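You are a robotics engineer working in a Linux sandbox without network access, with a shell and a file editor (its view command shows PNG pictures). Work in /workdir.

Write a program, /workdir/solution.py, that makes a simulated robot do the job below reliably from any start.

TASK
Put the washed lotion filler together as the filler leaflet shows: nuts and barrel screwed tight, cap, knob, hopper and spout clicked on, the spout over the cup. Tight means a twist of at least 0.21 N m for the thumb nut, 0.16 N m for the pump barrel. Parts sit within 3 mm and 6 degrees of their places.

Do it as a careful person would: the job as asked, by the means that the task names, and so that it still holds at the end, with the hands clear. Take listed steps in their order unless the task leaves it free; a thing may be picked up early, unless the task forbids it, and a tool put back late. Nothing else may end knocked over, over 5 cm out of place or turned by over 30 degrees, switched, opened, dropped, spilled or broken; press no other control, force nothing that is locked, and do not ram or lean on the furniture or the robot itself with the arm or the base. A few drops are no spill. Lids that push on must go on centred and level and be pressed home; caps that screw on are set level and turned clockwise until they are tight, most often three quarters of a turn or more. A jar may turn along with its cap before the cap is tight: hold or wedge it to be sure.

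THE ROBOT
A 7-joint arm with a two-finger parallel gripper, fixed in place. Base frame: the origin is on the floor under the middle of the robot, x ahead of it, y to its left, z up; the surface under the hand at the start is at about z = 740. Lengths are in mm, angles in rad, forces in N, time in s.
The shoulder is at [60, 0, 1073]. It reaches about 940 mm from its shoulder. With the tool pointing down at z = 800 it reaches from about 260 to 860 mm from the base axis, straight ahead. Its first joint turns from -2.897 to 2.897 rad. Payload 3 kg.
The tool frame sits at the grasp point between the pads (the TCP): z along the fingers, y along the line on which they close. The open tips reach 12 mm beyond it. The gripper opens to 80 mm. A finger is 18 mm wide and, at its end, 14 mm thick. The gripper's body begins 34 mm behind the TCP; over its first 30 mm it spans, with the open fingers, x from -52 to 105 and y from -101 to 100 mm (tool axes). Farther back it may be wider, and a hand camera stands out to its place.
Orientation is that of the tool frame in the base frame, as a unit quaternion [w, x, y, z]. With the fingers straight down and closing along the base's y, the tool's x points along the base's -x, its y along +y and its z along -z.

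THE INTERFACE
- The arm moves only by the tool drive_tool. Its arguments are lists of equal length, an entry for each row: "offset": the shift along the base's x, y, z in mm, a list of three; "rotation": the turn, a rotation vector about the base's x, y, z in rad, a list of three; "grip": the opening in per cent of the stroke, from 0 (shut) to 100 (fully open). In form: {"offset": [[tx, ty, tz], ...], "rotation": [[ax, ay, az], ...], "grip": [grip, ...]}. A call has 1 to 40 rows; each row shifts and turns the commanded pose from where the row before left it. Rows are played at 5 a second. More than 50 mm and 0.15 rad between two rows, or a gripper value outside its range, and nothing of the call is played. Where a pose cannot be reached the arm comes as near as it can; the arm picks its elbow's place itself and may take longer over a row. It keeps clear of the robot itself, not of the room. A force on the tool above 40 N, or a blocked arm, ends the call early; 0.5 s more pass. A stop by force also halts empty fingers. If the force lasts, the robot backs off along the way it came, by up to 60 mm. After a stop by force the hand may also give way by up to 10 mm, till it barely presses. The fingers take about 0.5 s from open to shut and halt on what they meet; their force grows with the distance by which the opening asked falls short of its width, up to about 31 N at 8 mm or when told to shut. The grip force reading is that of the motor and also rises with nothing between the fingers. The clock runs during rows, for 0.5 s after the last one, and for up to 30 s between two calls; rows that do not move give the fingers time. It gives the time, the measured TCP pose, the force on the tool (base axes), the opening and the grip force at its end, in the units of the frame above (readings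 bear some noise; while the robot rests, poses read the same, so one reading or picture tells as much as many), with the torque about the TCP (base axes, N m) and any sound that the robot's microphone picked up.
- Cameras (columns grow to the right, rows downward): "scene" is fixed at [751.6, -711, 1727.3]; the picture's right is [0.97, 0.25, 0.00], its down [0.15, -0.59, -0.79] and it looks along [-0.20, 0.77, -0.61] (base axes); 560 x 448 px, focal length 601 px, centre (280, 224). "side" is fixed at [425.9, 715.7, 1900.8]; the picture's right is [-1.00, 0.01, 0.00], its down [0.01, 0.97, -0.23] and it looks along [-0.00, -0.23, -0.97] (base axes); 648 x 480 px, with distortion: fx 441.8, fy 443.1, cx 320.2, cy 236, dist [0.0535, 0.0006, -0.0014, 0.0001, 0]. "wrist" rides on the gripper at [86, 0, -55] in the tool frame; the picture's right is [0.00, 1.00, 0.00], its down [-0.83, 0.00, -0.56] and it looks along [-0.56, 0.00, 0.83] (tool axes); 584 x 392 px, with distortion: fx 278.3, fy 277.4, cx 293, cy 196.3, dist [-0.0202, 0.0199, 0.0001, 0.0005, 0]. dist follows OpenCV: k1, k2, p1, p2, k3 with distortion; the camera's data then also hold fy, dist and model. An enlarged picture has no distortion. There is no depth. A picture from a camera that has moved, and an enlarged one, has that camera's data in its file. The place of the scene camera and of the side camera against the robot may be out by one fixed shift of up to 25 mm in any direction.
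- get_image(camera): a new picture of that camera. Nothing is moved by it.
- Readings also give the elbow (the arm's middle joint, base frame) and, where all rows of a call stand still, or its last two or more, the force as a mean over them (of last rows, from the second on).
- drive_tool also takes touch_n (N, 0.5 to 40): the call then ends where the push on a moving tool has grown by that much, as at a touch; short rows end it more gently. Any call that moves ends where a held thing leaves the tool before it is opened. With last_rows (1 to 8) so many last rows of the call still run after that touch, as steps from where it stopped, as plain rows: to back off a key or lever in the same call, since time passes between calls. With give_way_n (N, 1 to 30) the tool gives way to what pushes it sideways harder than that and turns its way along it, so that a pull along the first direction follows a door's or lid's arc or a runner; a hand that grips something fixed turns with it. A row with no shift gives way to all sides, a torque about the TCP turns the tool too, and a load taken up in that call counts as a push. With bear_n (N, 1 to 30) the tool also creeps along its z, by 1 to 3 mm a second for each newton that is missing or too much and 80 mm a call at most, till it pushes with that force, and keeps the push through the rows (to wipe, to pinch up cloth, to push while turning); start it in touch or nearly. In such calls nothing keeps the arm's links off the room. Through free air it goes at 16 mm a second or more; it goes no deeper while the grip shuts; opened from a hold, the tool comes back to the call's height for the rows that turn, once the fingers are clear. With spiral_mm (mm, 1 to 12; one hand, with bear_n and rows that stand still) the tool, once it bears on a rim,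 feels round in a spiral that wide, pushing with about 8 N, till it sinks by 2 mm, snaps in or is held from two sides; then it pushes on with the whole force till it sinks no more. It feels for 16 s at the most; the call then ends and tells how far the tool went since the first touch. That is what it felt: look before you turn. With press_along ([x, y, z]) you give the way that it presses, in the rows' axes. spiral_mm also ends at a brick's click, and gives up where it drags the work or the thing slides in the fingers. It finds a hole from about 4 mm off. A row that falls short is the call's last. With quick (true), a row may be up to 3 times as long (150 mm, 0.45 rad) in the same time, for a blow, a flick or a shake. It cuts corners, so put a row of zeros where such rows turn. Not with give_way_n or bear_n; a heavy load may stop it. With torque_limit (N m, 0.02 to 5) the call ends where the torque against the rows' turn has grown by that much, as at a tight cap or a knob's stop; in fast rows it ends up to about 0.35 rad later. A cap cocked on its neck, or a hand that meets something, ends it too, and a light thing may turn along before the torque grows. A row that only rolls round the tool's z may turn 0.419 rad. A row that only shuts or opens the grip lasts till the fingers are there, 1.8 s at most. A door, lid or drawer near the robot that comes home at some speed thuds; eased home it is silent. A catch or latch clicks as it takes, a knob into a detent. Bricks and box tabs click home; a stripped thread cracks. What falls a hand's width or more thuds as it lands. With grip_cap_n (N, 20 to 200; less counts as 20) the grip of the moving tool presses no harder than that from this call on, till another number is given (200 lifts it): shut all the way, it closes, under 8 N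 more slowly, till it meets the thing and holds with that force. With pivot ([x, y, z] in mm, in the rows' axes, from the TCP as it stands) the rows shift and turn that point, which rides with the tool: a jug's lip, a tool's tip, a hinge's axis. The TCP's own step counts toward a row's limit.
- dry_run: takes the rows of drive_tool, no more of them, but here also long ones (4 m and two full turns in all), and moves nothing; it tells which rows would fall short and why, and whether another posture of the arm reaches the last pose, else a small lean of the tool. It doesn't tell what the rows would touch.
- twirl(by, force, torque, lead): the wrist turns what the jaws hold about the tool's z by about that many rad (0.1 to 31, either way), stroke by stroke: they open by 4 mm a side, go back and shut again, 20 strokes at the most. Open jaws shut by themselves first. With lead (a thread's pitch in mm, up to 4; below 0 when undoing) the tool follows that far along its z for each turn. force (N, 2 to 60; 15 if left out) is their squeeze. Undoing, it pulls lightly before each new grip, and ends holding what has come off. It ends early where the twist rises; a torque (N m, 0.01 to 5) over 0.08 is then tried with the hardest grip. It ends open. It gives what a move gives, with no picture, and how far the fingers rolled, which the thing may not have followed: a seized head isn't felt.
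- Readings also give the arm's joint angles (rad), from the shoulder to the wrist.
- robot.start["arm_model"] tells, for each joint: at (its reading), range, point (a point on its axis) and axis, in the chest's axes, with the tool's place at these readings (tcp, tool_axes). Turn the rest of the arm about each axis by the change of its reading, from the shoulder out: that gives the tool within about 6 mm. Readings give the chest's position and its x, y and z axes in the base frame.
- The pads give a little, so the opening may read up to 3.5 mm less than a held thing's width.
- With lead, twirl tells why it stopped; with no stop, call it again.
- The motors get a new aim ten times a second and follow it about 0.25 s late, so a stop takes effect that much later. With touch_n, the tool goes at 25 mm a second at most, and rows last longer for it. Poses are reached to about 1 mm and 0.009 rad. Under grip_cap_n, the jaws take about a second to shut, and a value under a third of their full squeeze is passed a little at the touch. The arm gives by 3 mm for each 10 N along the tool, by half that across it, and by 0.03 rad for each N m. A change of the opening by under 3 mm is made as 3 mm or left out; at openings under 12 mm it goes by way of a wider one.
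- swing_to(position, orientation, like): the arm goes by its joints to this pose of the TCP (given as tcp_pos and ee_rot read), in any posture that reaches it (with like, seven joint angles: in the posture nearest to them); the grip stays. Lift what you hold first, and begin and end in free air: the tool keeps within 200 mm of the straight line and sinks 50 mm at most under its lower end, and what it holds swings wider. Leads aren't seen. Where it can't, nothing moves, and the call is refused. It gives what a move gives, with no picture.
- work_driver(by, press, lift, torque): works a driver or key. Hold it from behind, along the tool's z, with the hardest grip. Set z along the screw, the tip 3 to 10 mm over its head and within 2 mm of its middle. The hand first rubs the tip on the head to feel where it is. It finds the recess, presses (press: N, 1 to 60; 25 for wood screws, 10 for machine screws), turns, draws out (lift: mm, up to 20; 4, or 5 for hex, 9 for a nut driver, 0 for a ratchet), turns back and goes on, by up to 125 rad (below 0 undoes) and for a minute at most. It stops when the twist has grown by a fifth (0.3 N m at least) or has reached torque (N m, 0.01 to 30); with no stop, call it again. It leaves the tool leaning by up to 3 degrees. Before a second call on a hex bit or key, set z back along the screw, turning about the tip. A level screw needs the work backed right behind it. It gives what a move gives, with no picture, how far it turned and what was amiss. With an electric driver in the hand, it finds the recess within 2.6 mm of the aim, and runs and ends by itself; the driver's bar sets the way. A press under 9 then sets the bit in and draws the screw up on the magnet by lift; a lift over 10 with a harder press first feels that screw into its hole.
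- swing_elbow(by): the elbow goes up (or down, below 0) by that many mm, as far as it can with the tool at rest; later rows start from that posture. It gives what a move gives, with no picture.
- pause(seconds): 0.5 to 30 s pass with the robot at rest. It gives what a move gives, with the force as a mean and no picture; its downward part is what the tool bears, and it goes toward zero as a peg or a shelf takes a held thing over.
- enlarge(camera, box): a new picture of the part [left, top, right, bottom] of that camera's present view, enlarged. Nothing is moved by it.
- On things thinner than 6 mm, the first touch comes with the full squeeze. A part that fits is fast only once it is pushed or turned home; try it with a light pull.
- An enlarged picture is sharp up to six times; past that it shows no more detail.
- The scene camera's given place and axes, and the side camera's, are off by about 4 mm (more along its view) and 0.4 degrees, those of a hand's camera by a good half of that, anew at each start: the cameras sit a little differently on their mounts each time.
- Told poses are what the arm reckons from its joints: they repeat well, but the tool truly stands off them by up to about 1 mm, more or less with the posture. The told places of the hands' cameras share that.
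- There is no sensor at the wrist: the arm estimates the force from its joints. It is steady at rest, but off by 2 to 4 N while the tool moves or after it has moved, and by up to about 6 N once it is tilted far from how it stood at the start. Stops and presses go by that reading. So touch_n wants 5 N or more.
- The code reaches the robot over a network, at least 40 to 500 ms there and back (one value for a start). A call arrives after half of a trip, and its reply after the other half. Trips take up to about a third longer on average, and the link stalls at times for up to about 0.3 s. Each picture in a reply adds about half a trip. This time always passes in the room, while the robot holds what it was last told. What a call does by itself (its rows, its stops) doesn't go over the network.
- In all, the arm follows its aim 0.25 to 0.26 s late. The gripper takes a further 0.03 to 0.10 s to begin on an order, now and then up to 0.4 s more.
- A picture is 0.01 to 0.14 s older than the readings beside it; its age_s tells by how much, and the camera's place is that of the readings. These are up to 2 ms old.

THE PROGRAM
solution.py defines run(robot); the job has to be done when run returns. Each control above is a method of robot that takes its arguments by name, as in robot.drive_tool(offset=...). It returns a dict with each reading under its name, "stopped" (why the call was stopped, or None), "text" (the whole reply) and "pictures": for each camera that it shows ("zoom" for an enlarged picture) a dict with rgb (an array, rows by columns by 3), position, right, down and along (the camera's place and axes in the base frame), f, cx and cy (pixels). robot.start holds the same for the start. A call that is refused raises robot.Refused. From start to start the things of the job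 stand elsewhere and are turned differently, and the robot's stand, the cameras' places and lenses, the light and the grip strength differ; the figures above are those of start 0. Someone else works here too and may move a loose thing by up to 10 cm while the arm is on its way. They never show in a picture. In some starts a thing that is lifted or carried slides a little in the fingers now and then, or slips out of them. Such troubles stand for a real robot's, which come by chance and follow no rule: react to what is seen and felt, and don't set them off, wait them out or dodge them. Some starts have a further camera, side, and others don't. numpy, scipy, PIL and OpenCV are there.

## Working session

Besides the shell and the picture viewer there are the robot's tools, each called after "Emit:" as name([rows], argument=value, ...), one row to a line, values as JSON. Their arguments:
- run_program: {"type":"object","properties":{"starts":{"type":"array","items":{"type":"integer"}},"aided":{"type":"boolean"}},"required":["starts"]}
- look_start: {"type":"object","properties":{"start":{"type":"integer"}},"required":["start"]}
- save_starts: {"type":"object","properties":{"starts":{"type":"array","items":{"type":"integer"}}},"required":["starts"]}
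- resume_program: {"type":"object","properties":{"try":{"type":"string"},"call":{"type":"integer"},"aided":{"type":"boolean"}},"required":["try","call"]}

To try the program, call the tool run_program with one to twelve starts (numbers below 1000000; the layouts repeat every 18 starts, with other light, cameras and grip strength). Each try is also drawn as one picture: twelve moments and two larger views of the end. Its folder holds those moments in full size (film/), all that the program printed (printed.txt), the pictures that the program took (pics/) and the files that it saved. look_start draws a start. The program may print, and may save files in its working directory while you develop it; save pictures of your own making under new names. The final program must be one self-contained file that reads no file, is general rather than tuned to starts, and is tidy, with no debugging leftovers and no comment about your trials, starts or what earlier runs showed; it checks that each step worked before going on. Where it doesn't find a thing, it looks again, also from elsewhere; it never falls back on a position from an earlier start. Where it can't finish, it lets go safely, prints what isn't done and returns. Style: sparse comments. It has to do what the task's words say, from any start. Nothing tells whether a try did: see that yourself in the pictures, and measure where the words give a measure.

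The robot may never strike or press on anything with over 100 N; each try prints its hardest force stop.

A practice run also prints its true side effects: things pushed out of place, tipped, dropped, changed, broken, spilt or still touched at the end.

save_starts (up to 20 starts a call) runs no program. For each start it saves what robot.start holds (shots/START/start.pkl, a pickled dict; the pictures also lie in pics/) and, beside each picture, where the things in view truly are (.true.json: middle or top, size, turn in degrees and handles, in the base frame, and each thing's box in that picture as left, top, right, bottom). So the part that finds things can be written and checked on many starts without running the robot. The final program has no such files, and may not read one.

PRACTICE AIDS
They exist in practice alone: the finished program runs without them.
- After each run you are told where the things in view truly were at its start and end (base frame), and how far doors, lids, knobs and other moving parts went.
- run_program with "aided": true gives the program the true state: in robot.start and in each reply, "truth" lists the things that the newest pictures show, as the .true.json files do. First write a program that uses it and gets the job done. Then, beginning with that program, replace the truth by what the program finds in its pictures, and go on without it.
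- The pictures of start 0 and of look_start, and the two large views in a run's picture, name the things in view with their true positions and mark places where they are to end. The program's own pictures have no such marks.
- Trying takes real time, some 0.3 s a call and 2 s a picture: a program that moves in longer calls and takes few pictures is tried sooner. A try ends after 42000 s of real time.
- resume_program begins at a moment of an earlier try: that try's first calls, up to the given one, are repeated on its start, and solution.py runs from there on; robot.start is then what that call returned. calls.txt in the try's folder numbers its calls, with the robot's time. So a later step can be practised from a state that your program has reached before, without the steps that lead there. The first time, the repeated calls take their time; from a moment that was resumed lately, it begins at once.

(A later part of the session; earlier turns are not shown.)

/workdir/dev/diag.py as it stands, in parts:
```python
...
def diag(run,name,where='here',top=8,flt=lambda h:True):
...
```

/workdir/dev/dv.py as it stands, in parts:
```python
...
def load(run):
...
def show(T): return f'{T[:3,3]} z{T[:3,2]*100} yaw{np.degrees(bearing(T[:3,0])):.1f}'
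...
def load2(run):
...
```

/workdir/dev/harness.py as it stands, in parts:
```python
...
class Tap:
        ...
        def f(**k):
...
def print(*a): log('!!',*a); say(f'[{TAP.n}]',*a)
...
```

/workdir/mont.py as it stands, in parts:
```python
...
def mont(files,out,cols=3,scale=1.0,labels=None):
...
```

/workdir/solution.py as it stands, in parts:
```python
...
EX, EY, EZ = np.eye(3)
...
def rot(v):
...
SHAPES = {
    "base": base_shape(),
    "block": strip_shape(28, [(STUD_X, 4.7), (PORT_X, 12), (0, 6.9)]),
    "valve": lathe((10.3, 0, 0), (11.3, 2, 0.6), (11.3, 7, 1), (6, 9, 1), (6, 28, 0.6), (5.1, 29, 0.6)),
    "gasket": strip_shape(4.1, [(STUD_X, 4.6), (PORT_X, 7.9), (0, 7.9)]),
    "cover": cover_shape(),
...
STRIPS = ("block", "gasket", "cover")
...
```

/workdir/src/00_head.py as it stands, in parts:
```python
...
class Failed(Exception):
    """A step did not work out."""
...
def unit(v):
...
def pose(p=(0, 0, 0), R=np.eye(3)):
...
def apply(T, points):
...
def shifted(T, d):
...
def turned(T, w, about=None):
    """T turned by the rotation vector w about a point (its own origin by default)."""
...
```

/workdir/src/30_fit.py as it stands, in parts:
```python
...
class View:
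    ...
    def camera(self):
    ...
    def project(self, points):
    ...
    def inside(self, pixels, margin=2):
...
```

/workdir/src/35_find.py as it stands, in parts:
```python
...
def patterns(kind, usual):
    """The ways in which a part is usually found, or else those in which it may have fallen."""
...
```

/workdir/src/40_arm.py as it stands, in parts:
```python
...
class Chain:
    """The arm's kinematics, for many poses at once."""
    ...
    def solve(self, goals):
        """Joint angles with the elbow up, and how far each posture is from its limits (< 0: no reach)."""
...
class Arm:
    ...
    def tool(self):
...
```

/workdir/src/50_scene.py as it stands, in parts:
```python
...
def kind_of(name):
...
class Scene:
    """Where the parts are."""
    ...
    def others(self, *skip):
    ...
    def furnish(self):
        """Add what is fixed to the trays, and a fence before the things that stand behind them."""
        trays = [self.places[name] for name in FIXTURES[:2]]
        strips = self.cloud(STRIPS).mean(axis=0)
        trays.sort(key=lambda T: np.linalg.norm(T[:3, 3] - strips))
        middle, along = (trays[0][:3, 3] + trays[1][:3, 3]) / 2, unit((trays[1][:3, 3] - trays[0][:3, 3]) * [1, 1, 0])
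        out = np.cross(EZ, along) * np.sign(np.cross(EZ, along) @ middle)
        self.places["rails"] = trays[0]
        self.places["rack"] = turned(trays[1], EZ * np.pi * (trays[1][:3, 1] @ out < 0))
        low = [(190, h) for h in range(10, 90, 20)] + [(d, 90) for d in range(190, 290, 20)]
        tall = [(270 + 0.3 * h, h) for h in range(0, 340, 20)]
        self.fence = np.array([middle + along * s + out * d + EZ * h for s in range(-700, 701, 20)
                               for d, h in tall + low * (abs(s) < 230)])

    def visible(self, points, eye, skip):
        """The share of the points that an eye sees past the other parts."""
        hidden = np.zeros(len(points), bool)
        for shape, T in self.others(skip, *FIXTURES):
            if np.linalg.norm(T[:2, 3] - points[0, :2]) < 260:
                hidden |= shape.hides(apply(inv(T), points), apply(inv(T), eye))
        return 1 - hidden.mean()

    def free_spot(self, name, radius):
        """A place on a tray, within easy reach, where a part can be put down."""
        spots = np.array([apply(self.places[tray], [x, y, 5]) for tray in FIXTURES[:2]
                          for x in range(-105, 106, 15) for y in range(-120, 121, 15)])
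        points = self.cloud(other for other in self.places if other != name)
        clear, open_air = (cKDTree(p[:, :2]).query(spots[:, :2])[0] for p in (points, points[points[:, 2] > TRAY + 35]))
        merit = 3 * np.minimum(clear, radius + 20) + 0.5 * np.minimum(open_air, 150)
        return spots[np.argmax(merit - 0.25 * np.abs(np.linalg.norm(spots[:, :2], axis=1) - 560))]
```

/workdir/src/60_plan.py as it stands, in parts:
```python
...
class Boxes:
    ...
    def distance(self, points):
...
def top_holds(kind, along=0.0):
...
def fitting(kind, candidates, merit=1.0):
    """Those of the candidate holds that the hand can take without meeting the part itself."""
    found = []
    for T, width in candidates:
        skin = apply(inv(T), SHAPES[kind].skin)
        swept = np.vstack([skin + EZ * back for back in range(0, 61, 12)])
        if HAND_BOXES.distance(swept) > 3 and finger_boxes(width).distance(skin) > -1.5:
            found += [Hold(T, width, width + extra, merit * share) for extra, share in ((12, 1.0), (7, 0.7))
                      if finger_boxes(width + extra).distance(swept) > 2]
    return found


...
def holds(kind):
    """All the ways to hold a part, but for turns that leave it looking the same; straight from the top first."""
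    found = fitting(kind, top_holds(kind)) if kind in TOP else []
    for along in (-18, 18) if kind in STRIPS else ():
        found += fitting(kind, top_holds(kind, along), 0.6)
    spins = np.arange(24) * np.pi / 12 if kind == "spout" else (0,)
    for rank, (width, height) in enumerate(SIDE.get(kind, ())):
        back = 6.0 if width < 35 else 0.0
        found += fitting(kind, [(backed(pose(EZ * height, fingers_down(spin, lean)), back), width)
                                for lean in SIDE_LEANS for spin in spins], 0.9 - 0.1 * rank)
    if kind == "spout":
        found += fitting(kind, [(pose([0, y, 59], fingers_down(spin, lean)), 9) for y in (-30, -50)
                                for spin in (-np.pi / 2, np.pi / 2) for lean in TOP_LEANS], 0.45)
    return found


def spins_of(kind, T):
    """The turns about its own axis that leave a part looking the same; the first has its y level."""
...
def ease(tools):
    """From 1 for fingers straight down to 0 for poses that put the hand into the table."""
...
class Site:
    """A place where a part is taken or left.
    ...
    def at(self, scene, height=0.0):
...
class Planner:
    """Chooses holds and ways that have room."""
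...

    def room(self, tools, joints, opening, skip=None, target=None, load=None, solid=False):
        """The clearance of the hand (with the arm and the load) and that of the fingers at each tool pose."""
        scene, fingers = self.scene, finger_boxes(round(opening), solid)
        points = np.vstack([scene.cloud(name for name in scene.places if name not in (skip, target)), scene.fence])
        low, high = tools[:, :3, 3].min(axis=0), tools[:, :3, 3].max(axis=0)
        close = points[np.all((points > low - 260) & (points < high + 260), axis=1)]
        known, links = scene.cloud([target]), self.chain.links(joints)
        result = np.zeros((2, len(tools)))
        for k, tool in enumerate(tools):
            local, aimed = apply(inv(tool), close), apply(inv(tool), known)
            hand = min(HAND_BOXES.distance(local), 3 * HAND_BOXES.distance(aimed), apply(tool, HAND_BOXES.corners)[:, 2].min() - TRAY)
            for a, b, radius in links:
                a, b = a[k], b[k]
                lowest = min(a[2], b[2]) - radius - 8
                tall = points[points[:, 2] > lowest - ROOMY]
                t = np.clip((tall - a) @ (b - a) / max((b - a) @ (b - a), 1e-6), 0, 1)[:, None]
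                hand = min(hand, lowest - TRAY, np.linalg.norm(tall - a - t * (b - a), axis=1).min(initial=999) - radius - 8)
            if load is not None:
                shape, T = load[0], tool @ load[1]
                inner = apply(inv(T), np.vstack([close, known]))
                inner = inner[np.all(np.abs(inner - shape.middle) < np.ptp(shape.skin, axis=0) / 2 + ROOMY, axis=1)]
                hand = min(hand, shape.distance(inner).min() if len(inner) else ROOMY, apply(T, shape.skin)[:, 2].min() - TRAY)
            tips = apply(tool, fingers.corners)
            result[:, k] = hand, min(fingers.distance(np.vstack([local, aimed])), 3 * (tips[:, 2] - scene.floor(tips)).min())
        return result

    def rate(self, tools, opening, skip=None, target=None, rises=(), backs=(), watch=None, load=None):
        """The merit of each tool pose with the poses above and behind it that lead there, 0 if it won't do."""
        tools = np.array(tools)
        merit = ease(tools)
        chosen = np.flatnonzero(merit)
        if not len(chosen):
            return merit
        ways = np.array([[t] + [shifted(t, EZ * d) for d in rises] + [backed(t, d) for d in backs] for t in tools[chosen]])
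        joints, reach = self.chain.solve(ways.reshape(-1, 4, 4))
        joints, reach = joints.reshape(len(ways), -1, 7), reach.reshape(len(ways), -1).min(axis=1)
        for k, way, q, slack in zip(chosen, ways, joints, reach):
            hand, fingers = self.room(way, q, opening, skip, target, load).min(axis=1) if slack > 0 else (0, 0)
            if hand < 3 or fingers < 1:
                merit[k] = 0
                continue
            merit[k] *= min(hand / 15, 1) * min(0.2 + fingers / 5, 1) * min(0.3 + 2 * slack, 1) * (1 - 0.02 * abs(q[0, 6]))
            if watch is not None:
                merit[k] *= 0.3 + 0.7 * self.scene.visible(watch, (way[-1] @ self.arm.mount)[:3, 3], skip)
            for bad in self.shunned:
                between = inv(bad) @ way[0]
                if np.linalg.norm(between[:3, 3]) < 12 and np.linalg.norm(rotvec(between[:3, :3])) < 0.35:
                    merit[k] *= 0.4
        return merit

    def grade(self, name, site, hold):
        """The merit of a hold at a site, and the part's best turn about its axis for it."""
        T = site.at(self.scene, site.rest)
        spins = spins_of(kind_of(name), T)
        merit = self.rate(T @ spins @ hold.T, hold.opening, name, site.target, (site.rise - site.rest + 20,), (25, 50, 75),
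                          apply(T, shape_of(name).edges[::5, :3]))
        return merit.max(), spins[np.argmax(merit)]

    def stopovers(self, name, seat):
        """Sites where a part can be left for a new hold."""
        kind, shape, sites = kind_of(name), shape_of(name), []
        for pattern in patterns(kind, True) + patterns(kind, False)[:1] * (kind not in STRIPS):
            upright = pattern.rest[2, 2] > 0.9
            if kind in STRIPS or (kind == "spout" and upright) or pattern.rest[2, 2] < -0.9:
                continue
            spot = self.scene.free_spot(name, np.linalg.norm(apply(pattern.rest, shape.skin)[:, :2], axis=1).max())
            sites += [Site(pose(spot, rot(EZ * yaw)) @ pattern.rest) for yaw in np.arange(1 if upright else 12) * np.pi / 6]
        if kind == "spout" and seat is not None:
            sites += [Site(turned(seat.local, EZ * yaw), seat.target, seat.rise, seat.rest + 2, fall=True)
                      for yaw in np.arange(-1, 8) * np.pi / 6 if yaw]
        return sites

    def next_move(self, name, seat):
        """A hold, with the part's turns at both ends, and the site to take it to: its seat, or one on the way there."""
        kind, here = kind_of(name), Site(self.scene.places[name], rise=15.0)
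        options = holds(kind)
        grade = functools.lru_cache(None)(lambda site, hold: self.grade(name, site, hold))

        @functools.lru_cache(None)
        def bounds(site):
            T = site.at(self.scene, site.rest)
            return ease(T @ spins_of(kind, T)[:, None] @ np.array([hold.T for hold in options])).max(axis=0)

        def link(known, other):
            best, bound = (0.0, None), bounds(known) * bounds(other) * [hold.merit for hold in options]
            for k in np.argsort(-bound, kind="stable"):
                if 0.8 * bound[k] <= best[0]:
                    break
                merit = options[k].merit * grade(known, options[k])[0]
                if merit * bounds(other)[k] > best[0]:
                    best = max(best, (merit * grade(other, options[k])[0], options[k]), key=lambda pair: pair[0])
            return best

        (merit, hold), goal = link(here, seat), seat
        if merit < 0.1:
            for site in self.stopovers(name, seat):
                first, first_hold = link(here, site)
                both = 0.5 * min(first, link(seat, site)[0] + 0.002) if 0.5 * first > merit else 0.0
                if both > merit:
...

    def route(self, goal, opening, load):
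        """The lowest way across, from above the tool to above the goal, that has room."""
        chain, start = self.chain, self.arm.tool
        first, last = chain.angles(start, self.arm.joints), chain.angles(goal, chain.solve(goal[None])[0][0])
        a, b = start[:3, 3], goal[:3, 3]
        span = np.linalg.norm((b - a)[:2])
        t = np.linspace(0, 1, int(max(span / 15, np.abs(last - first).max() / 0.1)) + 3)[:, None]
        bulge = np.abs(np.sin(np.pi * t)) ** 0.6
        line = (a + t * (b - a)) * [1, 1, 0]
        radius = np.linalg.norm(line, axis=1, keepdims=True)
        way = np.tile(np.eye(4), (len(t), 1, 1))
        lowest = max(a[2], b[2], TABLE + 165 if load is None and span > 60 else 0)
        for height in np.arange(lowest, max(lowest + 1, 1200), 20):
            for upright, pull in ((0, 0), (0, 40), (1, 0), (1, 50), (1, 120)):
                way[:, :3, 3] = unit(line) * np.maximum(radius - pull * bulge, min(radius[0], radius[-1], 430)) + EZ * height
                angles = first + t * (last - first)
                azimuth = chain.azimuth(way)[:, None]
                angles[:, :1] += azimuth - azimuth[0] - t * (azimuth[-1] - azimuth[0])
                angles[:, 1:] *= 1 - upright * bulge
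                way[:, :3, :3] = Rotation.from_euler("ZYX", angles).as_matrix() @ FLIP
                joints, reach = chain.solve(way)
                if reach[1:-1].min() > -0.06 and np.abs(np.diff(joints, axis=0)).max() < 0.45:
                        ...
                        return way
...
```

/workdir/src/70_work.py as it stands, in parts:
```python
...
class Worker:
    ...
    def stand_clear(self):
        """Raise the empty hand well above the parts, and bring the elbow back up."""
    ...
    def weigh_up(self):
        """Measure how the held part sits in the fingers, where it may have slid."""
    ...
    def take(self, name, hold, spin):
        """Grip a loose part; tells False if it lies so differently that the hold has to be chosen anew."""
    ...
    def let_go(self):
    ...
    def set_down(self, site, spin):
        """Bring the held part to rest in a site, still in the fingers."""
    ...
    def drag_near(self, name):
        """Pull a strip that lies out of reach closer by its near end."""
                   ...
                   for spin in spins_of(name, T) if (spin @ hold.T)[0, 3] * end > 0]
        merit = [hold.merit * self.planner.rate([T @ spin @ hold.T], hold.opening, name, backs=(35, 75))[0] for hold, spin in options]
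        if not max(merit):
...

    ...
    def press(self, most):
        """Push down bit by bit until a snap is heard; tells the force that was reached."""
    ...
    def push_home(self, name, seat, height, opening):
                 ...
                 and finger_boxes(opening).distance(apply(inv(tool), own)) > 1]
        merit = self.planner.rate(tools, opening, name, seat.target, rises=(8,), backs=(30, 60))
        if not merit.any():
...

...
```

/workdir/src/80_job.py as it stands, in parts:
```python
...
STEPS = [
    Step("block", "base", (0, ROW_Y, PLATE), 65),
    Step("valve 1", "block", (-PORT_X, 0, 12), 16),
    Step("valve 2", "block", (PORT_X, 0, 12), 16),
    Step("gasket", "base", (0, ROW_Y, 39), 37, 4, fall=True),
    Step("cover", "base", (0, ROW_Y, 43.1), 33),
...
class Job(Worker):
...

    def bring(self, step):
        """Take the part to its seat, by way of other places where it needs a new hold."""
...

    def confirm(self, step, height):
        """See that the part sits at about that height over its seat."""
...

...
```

```bash
cd /workdir; cat > /tmp/d.py <<'E'
exec(open('/workdir/dev/diag.py').read())
diag('023_start18','spout','seat',top=8,flt=lambda h:h.width==24 and h.opening==36 and -h.T[2,2]<0.7); diag('023_start18','spout',top=12,flt=lambda h:h.width==24 and h.opening==36 and -h.T[2,2]>0.3)
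E
python3 /tmp/d.py; cat > /tmp/o.py <<'E'
exec(open('/workdir/dev/dv.py').read())
S=pickle.load(open('/workdir/dev/scenes.pkl','rb')); ims=[];lab=[]
for run in ('023_start24','023_start33','024_start31'):
    d,V,m=load2(run); m[:]=S[run]['mount']; P=S[run]['places']; a,b=P['tray 1'][:3,3],P['tray 2'][:3,3]
    u=unit(b-a); v=np.cross(EZ,u); c=(a+b)/2
    if v@c<0: u,v=-u,-v
    X,Y=np.meshgrid(np.arange(-350,450,1.5),np.arange(420,-220,-1.5)); W=c+X[...,None]*u+Y[...,None]*v
    im=np.zeros(X.shape+(3,),np.uint8); best=np.full(X.shape,1e9)
    for w in V['survey']:
        px=w.project(W); dist=np.linalg.norm(W[...,:2]-w.camera[:2,3],axis=-1)+1e9*~w.inside(px); k=dist<best; best=np.minimum(best,dist)
        im[k]=cv2.remap(w.rgb,px.astype(np.float32),None,cv2.INTER_LINEAR)[k]
    C=[];H=np.arange(0,150,4.)
    for h in H:
        I=[];M=[]
        for w in V['survey']:
            px=w.project(W+EZ*h); ok=w.inside(px)&(px[...,1]<w.size[1]*0.7)
            g=cv2.remap(cv2.cvtColor(w.rgb,cv2.COLOR_RGB2GRAY).astype(np.float32),px.astype(np.float32),None,cv2.INTER_LINEAR); g=g-cv2.GaussianBlur(g,(0,0),4); I.append(g); M.append(ok)
        num=0;den=0
        for i in range(11):
            ok=M[i]&M[i+1]; num=num+2*I[i]*I[i+1]*ok; den=den+(I[i]**2+I[i+1]**2)*ok
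        C.append(cv2.GaussianBlur(num.astype(np.float32),(0,0),4)/(cv2.GaussianBlur(den.astype(np.float32),(0,0),4)+8))
    C=np.array(C); hm=H[C.argmax(0)]*(C.max(0)>0.55); col=cv2.applyColorMap(np.uint8(hm/150*255),cv2.COLORMAP_TURBO)[...,::-1].copy()
    for I in (im,col):
        for y in (160,200,250,300): I[int((420-y)/1.5),::3]=(255,0,0)
        for x in (-200,0,200): I[::3,int((x+350)/1.5)]=(255,0,0)
    ims+=[im,col]; lab+=[run,'h']
    for y0 in range(170,340,20): print(run[-2:],y0,[int(np.percentile(hm[(Y>=y0)&(Y<y0+20)&(X>=x0)&(X<x0+40)],90)) for x0 in range(-240,280,40)]) if run!='023_start33' else 0
mont(ims,'/tmp/f.png',2,1,lab)
E
python3 /tmp/o.py
```

```text
023_start18 spout seat [429.26 439.83 794.63] z[  0.   0. 100.] yaw-45.9 97
    p[ 4.39 -0.   23.09] lean 0.82 y[-0. -1.  0.] op12 ease 0.63 reach 1.01 hand 11 (base 11) fing 10.0 (cover 10)
    p[ 4.39  0.   23.09] lean -0.82 y[0. 1. 0.] op12 ease 0.63 reach 1.02 hand 11 (nut 2 11) fing 10.0 (cover 10)
    p[ 4.24  1.14 23.09] lean -0.82 y[-0.26  0.97  0.  ] op12 ease 0.63 reach 1.07 hand 11 (base 11) fing 9.6 (cover 10)
    p[ 3.8   2.19 23.09] lean -0.82 y[-0.5   0.87  0.  ] op12 ease 0.63 reach 0.99 hand 12 (base 12) fing 9.0 (nut 2 9)
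    p[ 3.1   3.1  23.09] lean -0.82 y[-0.71  0.71  0.  ] op12 ease 0.63 reach 0.76 hand 14 (knob 14) fing 4.1 (nut 2 4)
    p[ 3.45  3.45 22.49] lean -0.95 y[-0.71  0.71  0.  ] op12 ease 0.57 reach 0.56 hand 6 (hopper 8) fing 2.6 (nut 2 3)
    p[ 4.88 -0.   22.49] lean 0.95 y[-0. -1.  0.] op12 ease 0.57 reach 1.05 hand 4 (hopper 4) fing 10.0 (cover 10)
    p[ 4.88  0.   22.49] lean -0.95 y[0. 1. 0.] op12 ease 0.57 reach 1.05 hand 4 (hopper 4) fing 10.0 (cover 10)
023_start18 spout here [630.05 249.   756.94] z[ 98.77 -15.64   0.  ] yaw81.0 12
    p[-5.35  0.   21.72] lean -1.10 y[-0. -1.  0.] op12 ease 0.74 reach 0.73 hand 13 (tray 2 13) fing -2.1 (barrel 25)
    p[-5.35  0.   21.72] lean 1.10 y[0. 1. 0.] op12 ease 0.74 reach 0.73 hand 19 (rack 19) fing -2.1 (barrel 25)
    p[-4.88  0.   22.49] lean 0.95 y[0. 1. 0.] op12 ease 0.67 reach 0.36 hand 9 (rack 9) fing -4.2 (barrel 25)
    p[-5.17  1.38 21.72] lean 1.10 y[0.26 0.97 0.  ] op12 ease 0.70 reach 0.45 hand 20 (rack 20) fing -7.7 (barrel 25)
    p[-5.17  1.38 21.72] lean -1.10 y[-0.26 -0.97  0.  ] op12 ease 0.70 reach 0.45 hand 10 (tray 2 10) fing -7.7 (barrel 25)
    p[-5.17 -1.38 21.72] lean 1.10 y[-0.26  0.97  0.  ] op12 ease 0.58 reach 0.82 hand 1 (tray 2 11) fing -25.2 (barrel 25)
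    p[-5.17 -1.38 21.72] lean -1.10 y[ 0.26 -0.97  0.  ] op12 ease 0.58 reach 0.54 hand 1 (tray 2 11) fing -25.2 (barrel 25)
    p[-4.71  1.26 22.49] lean 0.95 y[0.26 0.97 0.  ] op12 ease 0.64 reach -1.00 hand 9 (rack 9) fing -9.8 (barrel 25)
    p[-4.39  0.   23.09] lean 0.82 y[0. 1. 0.] op12 ease 0.62 reach -1.00 hand -0 (rack -0) fing -5.4 (barrel 25)
    p[-3.82  1.02 23.51] lean 0.72 y[0.26 0.97 0.  ] op12 ease 0.55 reach -1.00 hand -88 (rack -5) fing -11.6 (barrel 25)
    p[-3.96  0.   23.51] lean 0.72 y[0. 1. 0.] op12 ease 0.58 reach -1.00 hand -100 (rack -5) fing -6.0 (barrel 25)
    p[-4.24  1.14 23.09] lean 0.82 y[0.26 0.97 0.  ] op12 ease 0.59 reach -1.00 hand -116 (rack -0) fing -11.0 (barrel 25)
24 170 [0, 0, 0, 0, 0, 0, 0, 56, 64, 64, 12, 0, 0]
24 190 [0, 0, 24, 24, 12, 0, 0, 56, 64, 64, 0, 0, 0]
24 210 [0, 0, 8, 12, 12, 0, 0, 40, 56, 36, 4, 0, 136]
24 230 [0, 0, 24, 28, 16, 0, 0, 32, 40, 40, 4, 0, 96]
24 250 [0, 0, 24, 60, 24, 0, 0, 28, 44, 40, 0, 0, 72]
24 270 [0, 0, 16, 120, 0, 0, 0, 12, 40, 40, 0, 0, 28]
24 290 [0, 0, 0, 96, 0, 0, 0, 16, 0, 0, 0, 0, 44]
24 310 [0, 0, 0, 72, 0, 0, 0, 136, 0, 0, 0, 0, 72]
24 330 [0, 0, 0, 44, 0, 0, 0, 12, 97, 0, 0, 0, 92]
31 170 [0, 0, 8, 12, 12, 0, 0, 64, 48, 20, 0, 0, 0]
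31 190 [0, 0, 4, 4, 0, 0, 56, 64, 60, 8, 0, 0, 0]
31 210 [0, 0, 16, 12, 8, 0, 0, 52, 60, 8, 0, 0, 0]
31 230 [0, 0, 8, 8, 16, 0, 0, 32, 52, 0, 0, 0, 4]
31 250 [0, 0, 24, 20, 12, 0, 0, 28, 32, 0, 0, 0, 140]
31 270 [0, 4, 24, 32, 12, 0, 0, 16, 40, 0, 0, 8, 126]
31 290 [0, 0, 16, 12, 0, 0, 0, 12, 0, 0, 0, 0, 40]
31 310 [0, 0, 4, 0, 0, 0, 0, 12, 76, 0, 0, 0, 40]
31 330 [0, 0, 0, 0, 0, 0, 0, 12, 64, 0, 0, 0, 0]
```

View /tmp/f.png

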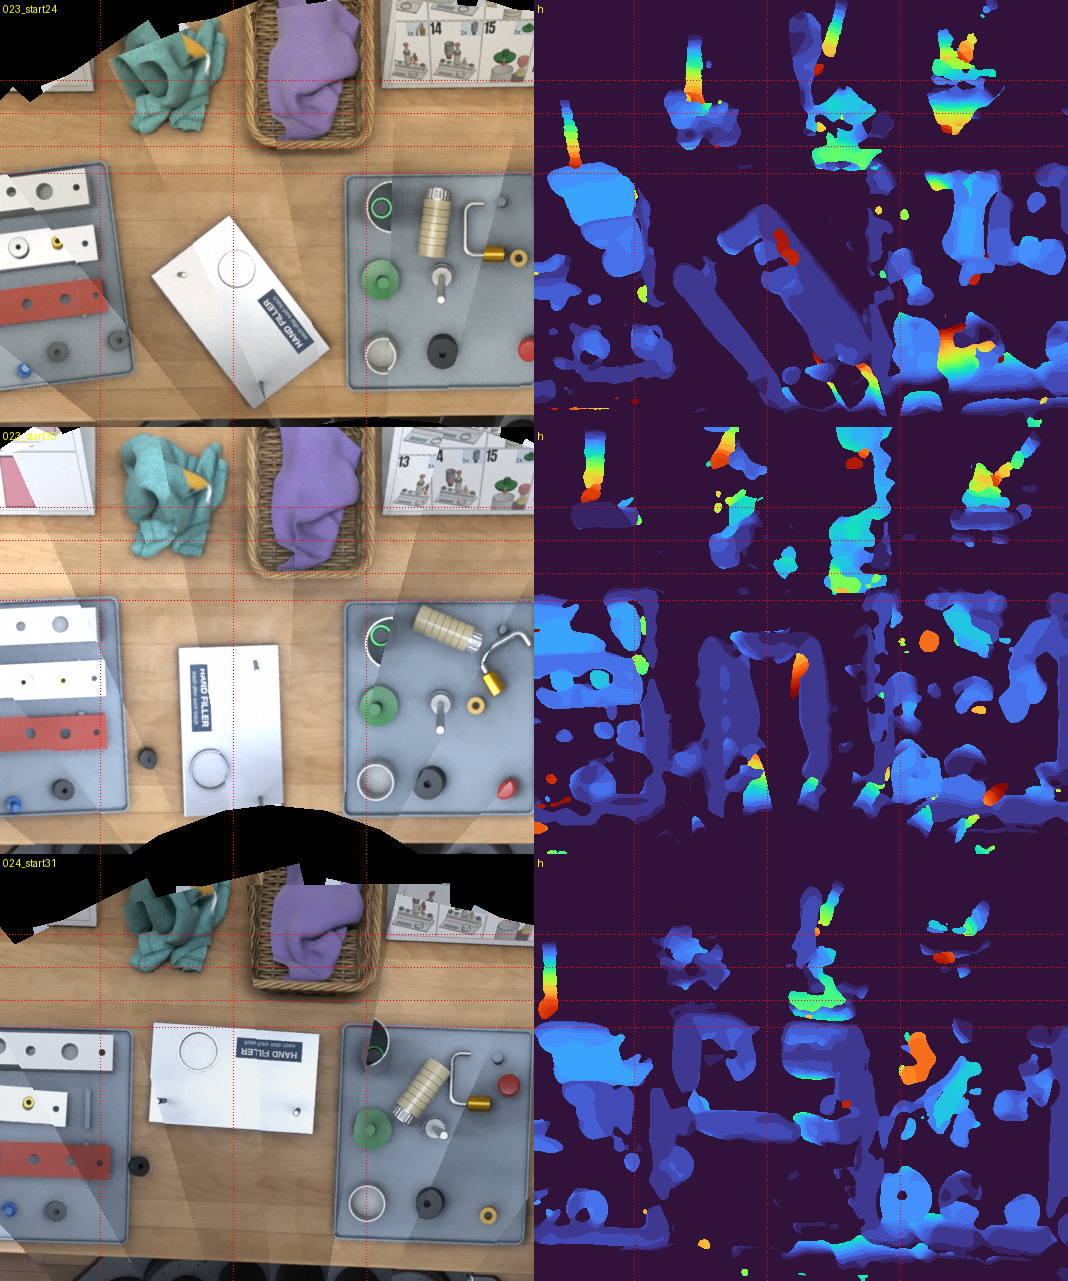

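```bash
cd /workdir; cat > dev/sub.py <<'E'
def sub(path,a,b,cnt=1):
    path='/workdir/src/'+path; s=open(path).read(); assert a in s,(path,a); open(path,'w').write(s.replace(a,b,cnt))
def between(path,a,b,new):
    path='/workdir/src/'+path; s=open(path).read(); i=s.index(a); j=s.index(b,i+1) if b else len(s); open(path,'w').write(s[:i]+new+s[j:])
E
python3 - <<'E'
exec(open('/workdir/dev/sub.py').read())
between('50_scene.py','        low = [(190','    def visible','''        boards = [(s, 270 + 0.3 * h, h) for s in range(-700, 701, 20) for h in range(0, 340, 20)]
        basket = itertools.product(range(0, 221, 20), range(180, 281, 20), (30, 50, 70))
        cloth = itertools.product(range(-180, 0, 20), range(220, 281, 20), (20, 40))
        self.fence = middle + np.array([*boards, *basket, *cloth]) @ [along, out, EZ]

''')
sub('50_scene.py','self.others(skip, *FIXTURES)','self.others(*skip, *FIXTURES)')
sub('50_scene.py','np.minimum(open_air, 150)','np.minimum(open_air, 220)')
sub('60_plan.py','((12, 1.0), (7, 0.7))','((12, 1.0), (7, 0.7), (4.5, 0.4))')
sub('60_plan.py','distance(swept) > 2]','distance(swept) > 1.5]')
sub('60_plan.py','''    for along in (-18, 18) if kind in STRIPS else ():
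        found += fitting(kind, top_holds(kind, along), 0.6)
    spins = np.arange(24) * np.pi / 12 if kind == "spout" else (0,)''','''    for along in {"block": (-18, 18), "cover": (-18, 18), "gasket": (-25, 25, -45, 45, -65, 65)}.get(kind, ()):
        found += fitting(kind, top_holds(kind, along), 0.65 - abs(along) / 200)
    spins = 0.1 + np.r_[np.arange(12) * np.pi / 6, -0.2, np.pi - 0.2] if kind == "spout" else (0,)''')
sub('60_plan.py','def room(self, tools, joints, opening, skip=None,','def room(self, tools, joints, opening, skip=(),')
sub('60_plan.py','not in (skip, target))','not in (*skip, target))')
sub('60_plan.py','def rate(self, tools, opening, skip=None,','def rate(self, tools, opening, skip=(),')
sub('60_plan.py','hold.opening, name, site.target, (site','hold.opening, [name], site.target, (site')
sub('60_plan.py','if hand < 3 or fingers < 1:','if hand < 3 or fingers < 0.8:')
between('60_plan.py','    def stopovers','    def route','''    def stopovers(self, name, seat):
        """Sites where a part can be left for a new hold."""
        kind, sites = kind_of(name), []
        for pattern in () if kind in STRIPS else patterns(kind, True) + patterns(kind, False)[:1]:
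            up = pattern.rest[2, 2]
            if abs(up) < 0.9 or (up > 0 and kind != "spout"):
                radius = np.linalg.norm(apply(pattern.rest, SHAPES[kind].skin)[:, :2], axis=1).max()
                spot = self.scene.free_spot(name, radius)
                sites += [Site(pose(spot, rot(EZ * k * np.pi / 6)) @ pattern.rest) for k in range(1 if up > 0.9 else 12)]
        if kind == "spout" and seat:
            sites += [Site(turned(seat.local, EZ * k * np.pi / 6), seat.target, seat.rise, seat.rest + 2, fall=True)
                      for k in (-1, 1, 2, 3, 4, 5, 6, 7)]
        return sites

    def next_move(self, name, seat):
        """The next move of a part towards its seat, or without a seat to any free place, and the merit of the whole way."""
        kind, here = kind_of(name), Site(self.scene.places[name], rise=15.0)
        options = holds(kind)
        grade = functools.lru_cache(None)(lambda site, hold: self.grade(name, site, hold))

        @functools.lru_cache(None)
        def bounds(site):
            T = site.at(self.scene, site.rest)
            return ease(T @ spins_of(kind, T)[:, None] @ np.array([hold.T for hold in options])).max(axis=0)

        @functools.lru_cache(None)
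        def link(known, other):
            best, bound = (0.0, None), bounds(known) * bounds(other) * [hold.merit for hold in options]
            for k in np.argsort(-bound, kind="stable"):
                if 0.8 * bound[k] <= best[0] + 0.01:
                    break
                merit = options[k].merit * grade(known, options[k])[0]
                if merit * bounds(other)[k] > best[0]:
                    best = max(best, (merit * grade(other, options[k])[0], options[k]), key=lambda pair: pair[0])
            return best

        merit, goal = link(here, seat)[0] if seat else 0.0, seat
        sites = self.stopovers(name, seat) if merit < 0.1 else []
        onward = {site: link(seat, site)[0] if seat else 0.3 + site.local[2, 2] for site in sites}
        for _ in range(2):
            for site in sorted(sites, key=onward.get, reverse=True):
                if 0.5 * onward[site] > merit and 0.5 * link(here, site)[0] > merit:
                    merit, goal = 0.5 * min(link(here, site)[0], onward[site]), site
            if merit > 0.03:
                break
            last = sorted(sites, key=onward.get)[-3:]
            onward = {site: 0.5 * max(min(link(other, site)[0], onward[other]) for other in last) for site in sites}
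        hold = link(here, goal)[1] if merit else None
        log('plan', name, f'merit {merit:.2f}', 'seat' if goal is seat else f'via {goal.target} ' + show(goal.at(self.scene)), hold and (hold.T[:3, 3], round(float(np.arccos(-hold.T[2, 2])), 2), hold.opening - hold.width))  #dev
        return merit, hold and (hold, grade(here, hold)[1], goal, grade(goal, hold)[1])

    def obstacles(self, name, site, movable):
        """The fewest of the movable parts that keep the hand from a good hold on a part at a site."""
        T, options = site.at(self.scene, site.rest), holds(kind_of(name))
        opening = options[0].opening
        tools = np.array([T @ spin @ hold.T for hold in options if hold.opening == opening for spin in spins_of(kind_of(name), T)])
        tools = tools[np.argsort(-ease(tools))[:80]]
        near = [other for other in movable if other != name and np.linalg.norm(self.scene.places[other][:2, 3] - T[:2, 3]) < 260]
        free, *singly = (self.rate(tools, opening, {name, *near} - {kept}, site.target, backs=(25, 50, 75)) for kept in [None] + near)
        blocks = np.reshape(singly, (len(near), len(tools))) < 0.45 * free
        return list(itertools.compress(near, blocks[:, np.argmax(free * 0.3 ** blocks.sum(axis=0))]))

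''')
sub('70_work.py','hold.opening, name, backs','hold.opening, [name], backs')
sub('70_work.py','rate(tools, opening, name, seat.target','rate(tools, opening, [name], seat.target',2)
between('80_job.py','    def bring(','    def confirm','''    def carry(self, name, hold, spin, site, turn):
        """Take a part to a site and leave it in the fingers there; tells False if it has to be planned anew."""
        if not self.take(name, hold, spin):
            return False
        self.move([shifted(self.arm.aim, EZ * 35)], 40.0)
        self.weigh_up()
        self.arm.heard = ""
        self.set_down(site, turn)
        return True

    def make_room(self, name, sites):
        """Put aside one loose part that is in the hand's way at one of the sites; tells whether there was one."""
        movable = [step.name for step in STEPS if step.name in self.scene.places and step.name not in self.built]
        for site in sites:
            for other in self.planner.obstacles(name, site, [part for part in movable if part not in STRIPS]):
                merit, move = self.planner.next_move(other, None)
                if merit > 0.02:
                    if self.carry(other, *move):
                        self.let_go()
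                    return True
        return False

    def bring(self, step):
        """Take the part to its seat, by way of other places where it needs a new hold."""
        name, arm = step.name, self.arm
        for _ in range(9):
            if np.abs(arm.chain.solve(arm.tool[None])[0][0] - arm.joints).max() > 0.25:
                self.stand_clear()
            merit, move = self.planner.next_move(name, step.seat)
            if merit < 0.04 and self.make_room(name, [Site(self.scene.places[name]), step.seat]):
                continue
            if not move and name in STRIPS:
                self.drag_near(name)
            elif not move:
                raise Failed(f"there is no hold on the {name}")
            elif self.carry(name, *move):
                hold, _, site, _ = move
                if site is not step.seat:
                    self.let_go()
                    continue
                if step.click and not site.fall and np.linalg.norm(hold.T[:2, 3]) < 10:
                    self.press(27)
                self.built.append(name)
                return self.let_go()
        raise Failed(f"the {name} cannot be brought to its seat")

''')
E
cat > dev/plantest.py <<'E'
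exec(open('/workdir/dev/dv.py').read())
import time
S=pickle.load(open('/workdir/dev/scenes.pkl','rb'))
class FakeArm: pass
def setup(run):
    arm=FakeArm(); arm.chain=Chain(S[run]['start']); arm.mount=S[run]['mount']; sc=Scene(); sc.places={k:v.copy() for k,v in S[run]['places'].items()}; sc.furnish()
    return arm,sc,Planner(arm,sc)
if __name__=='__main__':
  for run in sys.argv[1:] or S:
    arm,sc,pl=setup(run); out=[]; t0=time.time()
    def log(tag,name,merit,where,hold): out.append(f'{name} {merit[6:]}'+('' if where=='seat' else ' port' if 'cover' in where else ' park')+(f' l{hold[1]}' if hold and hold[1] else '')+(f' op{hold[2]:.0f}' if hold and hold[2]<11 else '')+(f' x{hold[0][0]:.0f}' if hold and abs(hold[0][0])>10 else '')+(' tube' if hold and hold[0][1]<-20 else ''))
    job=Job.__new__(Job); job.arm,job.scene,job.planner,job.built=arm,sc,pl,[]
    def carry(name,hold,spin,site,turn): sc.places[name]=site.at(sc)@turn; return True
    job.carry=carry; job.let_go=lambda:0; job.stand_clear=lambda:0; job.press=lambda f:0; arm.tool=np.eye(4); arm.joints=0
    def drag(name): T=sc.places[name]; sc.places[name]=shifted(T,-np.sign(T[:3,0]@T[:3,3])*T[:3,0]*70); out.append('DRAG')
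    job.drag_near=drag
    for st in STEPS:
        t=time.time()
        try: job.bring(st)
        except Failed as e: out.append('FAILED '+str(e)); job.built.append(st.name)
        if time.time()-t>8: out[-1]+=f' ({time.time()-t:.0f}s)'
        sc.places[st.name]=st.seat.at(sc)
    print(int(run.split('start')[1])%18,f'{time.time()-t0:.0f}s',' | '.join(o for o in out if not(o.split()[-1][:2]=='0.' and float(o.split()[-1])>0.3 or 'l0.25' in o and o[-5:]=='l0.25' and ' 0.7' in o)),flush=True)
E
(python3 dev/plantest.py 022_start19 022_start27 023_start18 023_start20 023_start21 023_start23 > /tmp/a.txt 2>&1 &  python3 dev/plantest.py 023_start24 023_start26 023_start30 023_start33 024_start31 024_start35 > /tmp/b.txt 2>&1; wait); cat /tmp/a.txt /tmp/b.txt
```

```text
1 74s block 0.35 l0.6 | gasket 0.24 x45 | barrel 0.00 | hopper 0.50 park | barrel 0.14 park l1.85 | barrel 0.29 l1.3 (22s) | spout 0.02 port l0.72 | spout 0.10 port l0.82 | spout 0.22 l0.25 tube (42s)
9 52s block 0.00 | DRAG | block 0.00 | DRAG | block 0.46 l0.25 | nut 2 1.00 | barrel 0.09 park l1.85 op7 | barrel 0.26 l1.3 | spout 0.02 park l1.57 op4 | spout 0.05 port l1.1 | spout 0.32 l0.25 tube (36s)
0 19s spout 0.04 port l1.1 | spout 0.33 l0.25 tube (9s)
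2 50s nut 2 0.37 l0.6 | barrel 0.00 | piston 0.50 park | barrel 0.00 | hopper 0.50 park | barrel 0.22 l1.3 (29s) | cap 0.57 l0.45 | cup 0.45 l0.25 | spout 0.14 port l0.82 | spout 0.30 l0.25 tube
3 43s block 0.15 op4 | gasket 0.47 x25 | barrel 0.10 park l1.85 | barrel 0.31 l1.1 | spout 0.05 park l1.57 | spout 0.10 port l0.82 | spout 0.28 l0.25 tube (30s)
5 20s barrel 0.17 park l1.85 | barrel 0.34 l1.1 | spout 0.07 park l1.57 op4 | spout 0.15 l0.82 (8s)
6 42s block 0.47 l0.45 | barrel 0.00 | hopper 0.50 park | barrel 0.14 park l1.57 op7 | barrel 0.27 l1.3 (22s) | cup 0.62 l0.45 | spout 0.10 port l0.95 | spout 0.34 l0.25 tube (9s) | hopper 0.60 l0.25 | lid 1.00
8 36s block 0.43 l0.45 | nut 1 1.00 | nut 2 0.46 l0.45 | barrel 0.25 l1.1 | cup 0.62 l0.45 | spout 0.00 | FAILED there is no hold on the spout (24s) | lid 1.00
12 14s barrel 0.09 park l1.3 | barrel 0.30 l1.3 | cup 1.00 | spout 0.30 l0.25 tube | hopper 0.08 park l1.57 | hopper 0.15 l0.6
15 70s valve 2 0.33 l0.25 | nut 2 0.56 l0.25 | barrel 0.15 park l1.57 | barrel 0.33 l1.1 | spout 0.01 park l1.57 | spout 0.02 port l1.1 | spout 0.12 l0.25 tube (55s)
13 57s cover 0.51 l0.45 | nut 2 0.34 l0.6 | barrel 0.00 | hopper 0.50 park | barrel 0.12 l1.1 op7 (9s) | cup 0.00 | FAILED there is no hold on the cup (12s) | spout 0.00 | FAILED there is no hold on the spout (26s)
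17 63s block 0.34 l0.25 x-18 | nut 1 1.00 | barrel 0.00 | piston 0.50 park | barrel 0.17 park l1.57 | barrel 0.34 l1.1 (21s) | spout 0.02 port l0.95 op4 | spout 0.22 l0.45 tube (30s) | hopper 0.14 park l1.57 | hopper 0.27 l0.6
```

```bash
cd /workdir && ls && wc -l src/*
```

```text
dev
mont.py
old
pics
runs
shots
solution.py
src
start0
tab.py
   97 src/00_head.py
  146 src/10_shape.py
  128 src/20_parts.py
  194 src/30_fit.py
  111 src/35_find.py
  209 src/40_arm.py
  138 src/50_scene.py
  267 src/60_plan.py
  340 src/70_work.py
  142 src/80_job.py
 1772 total
```

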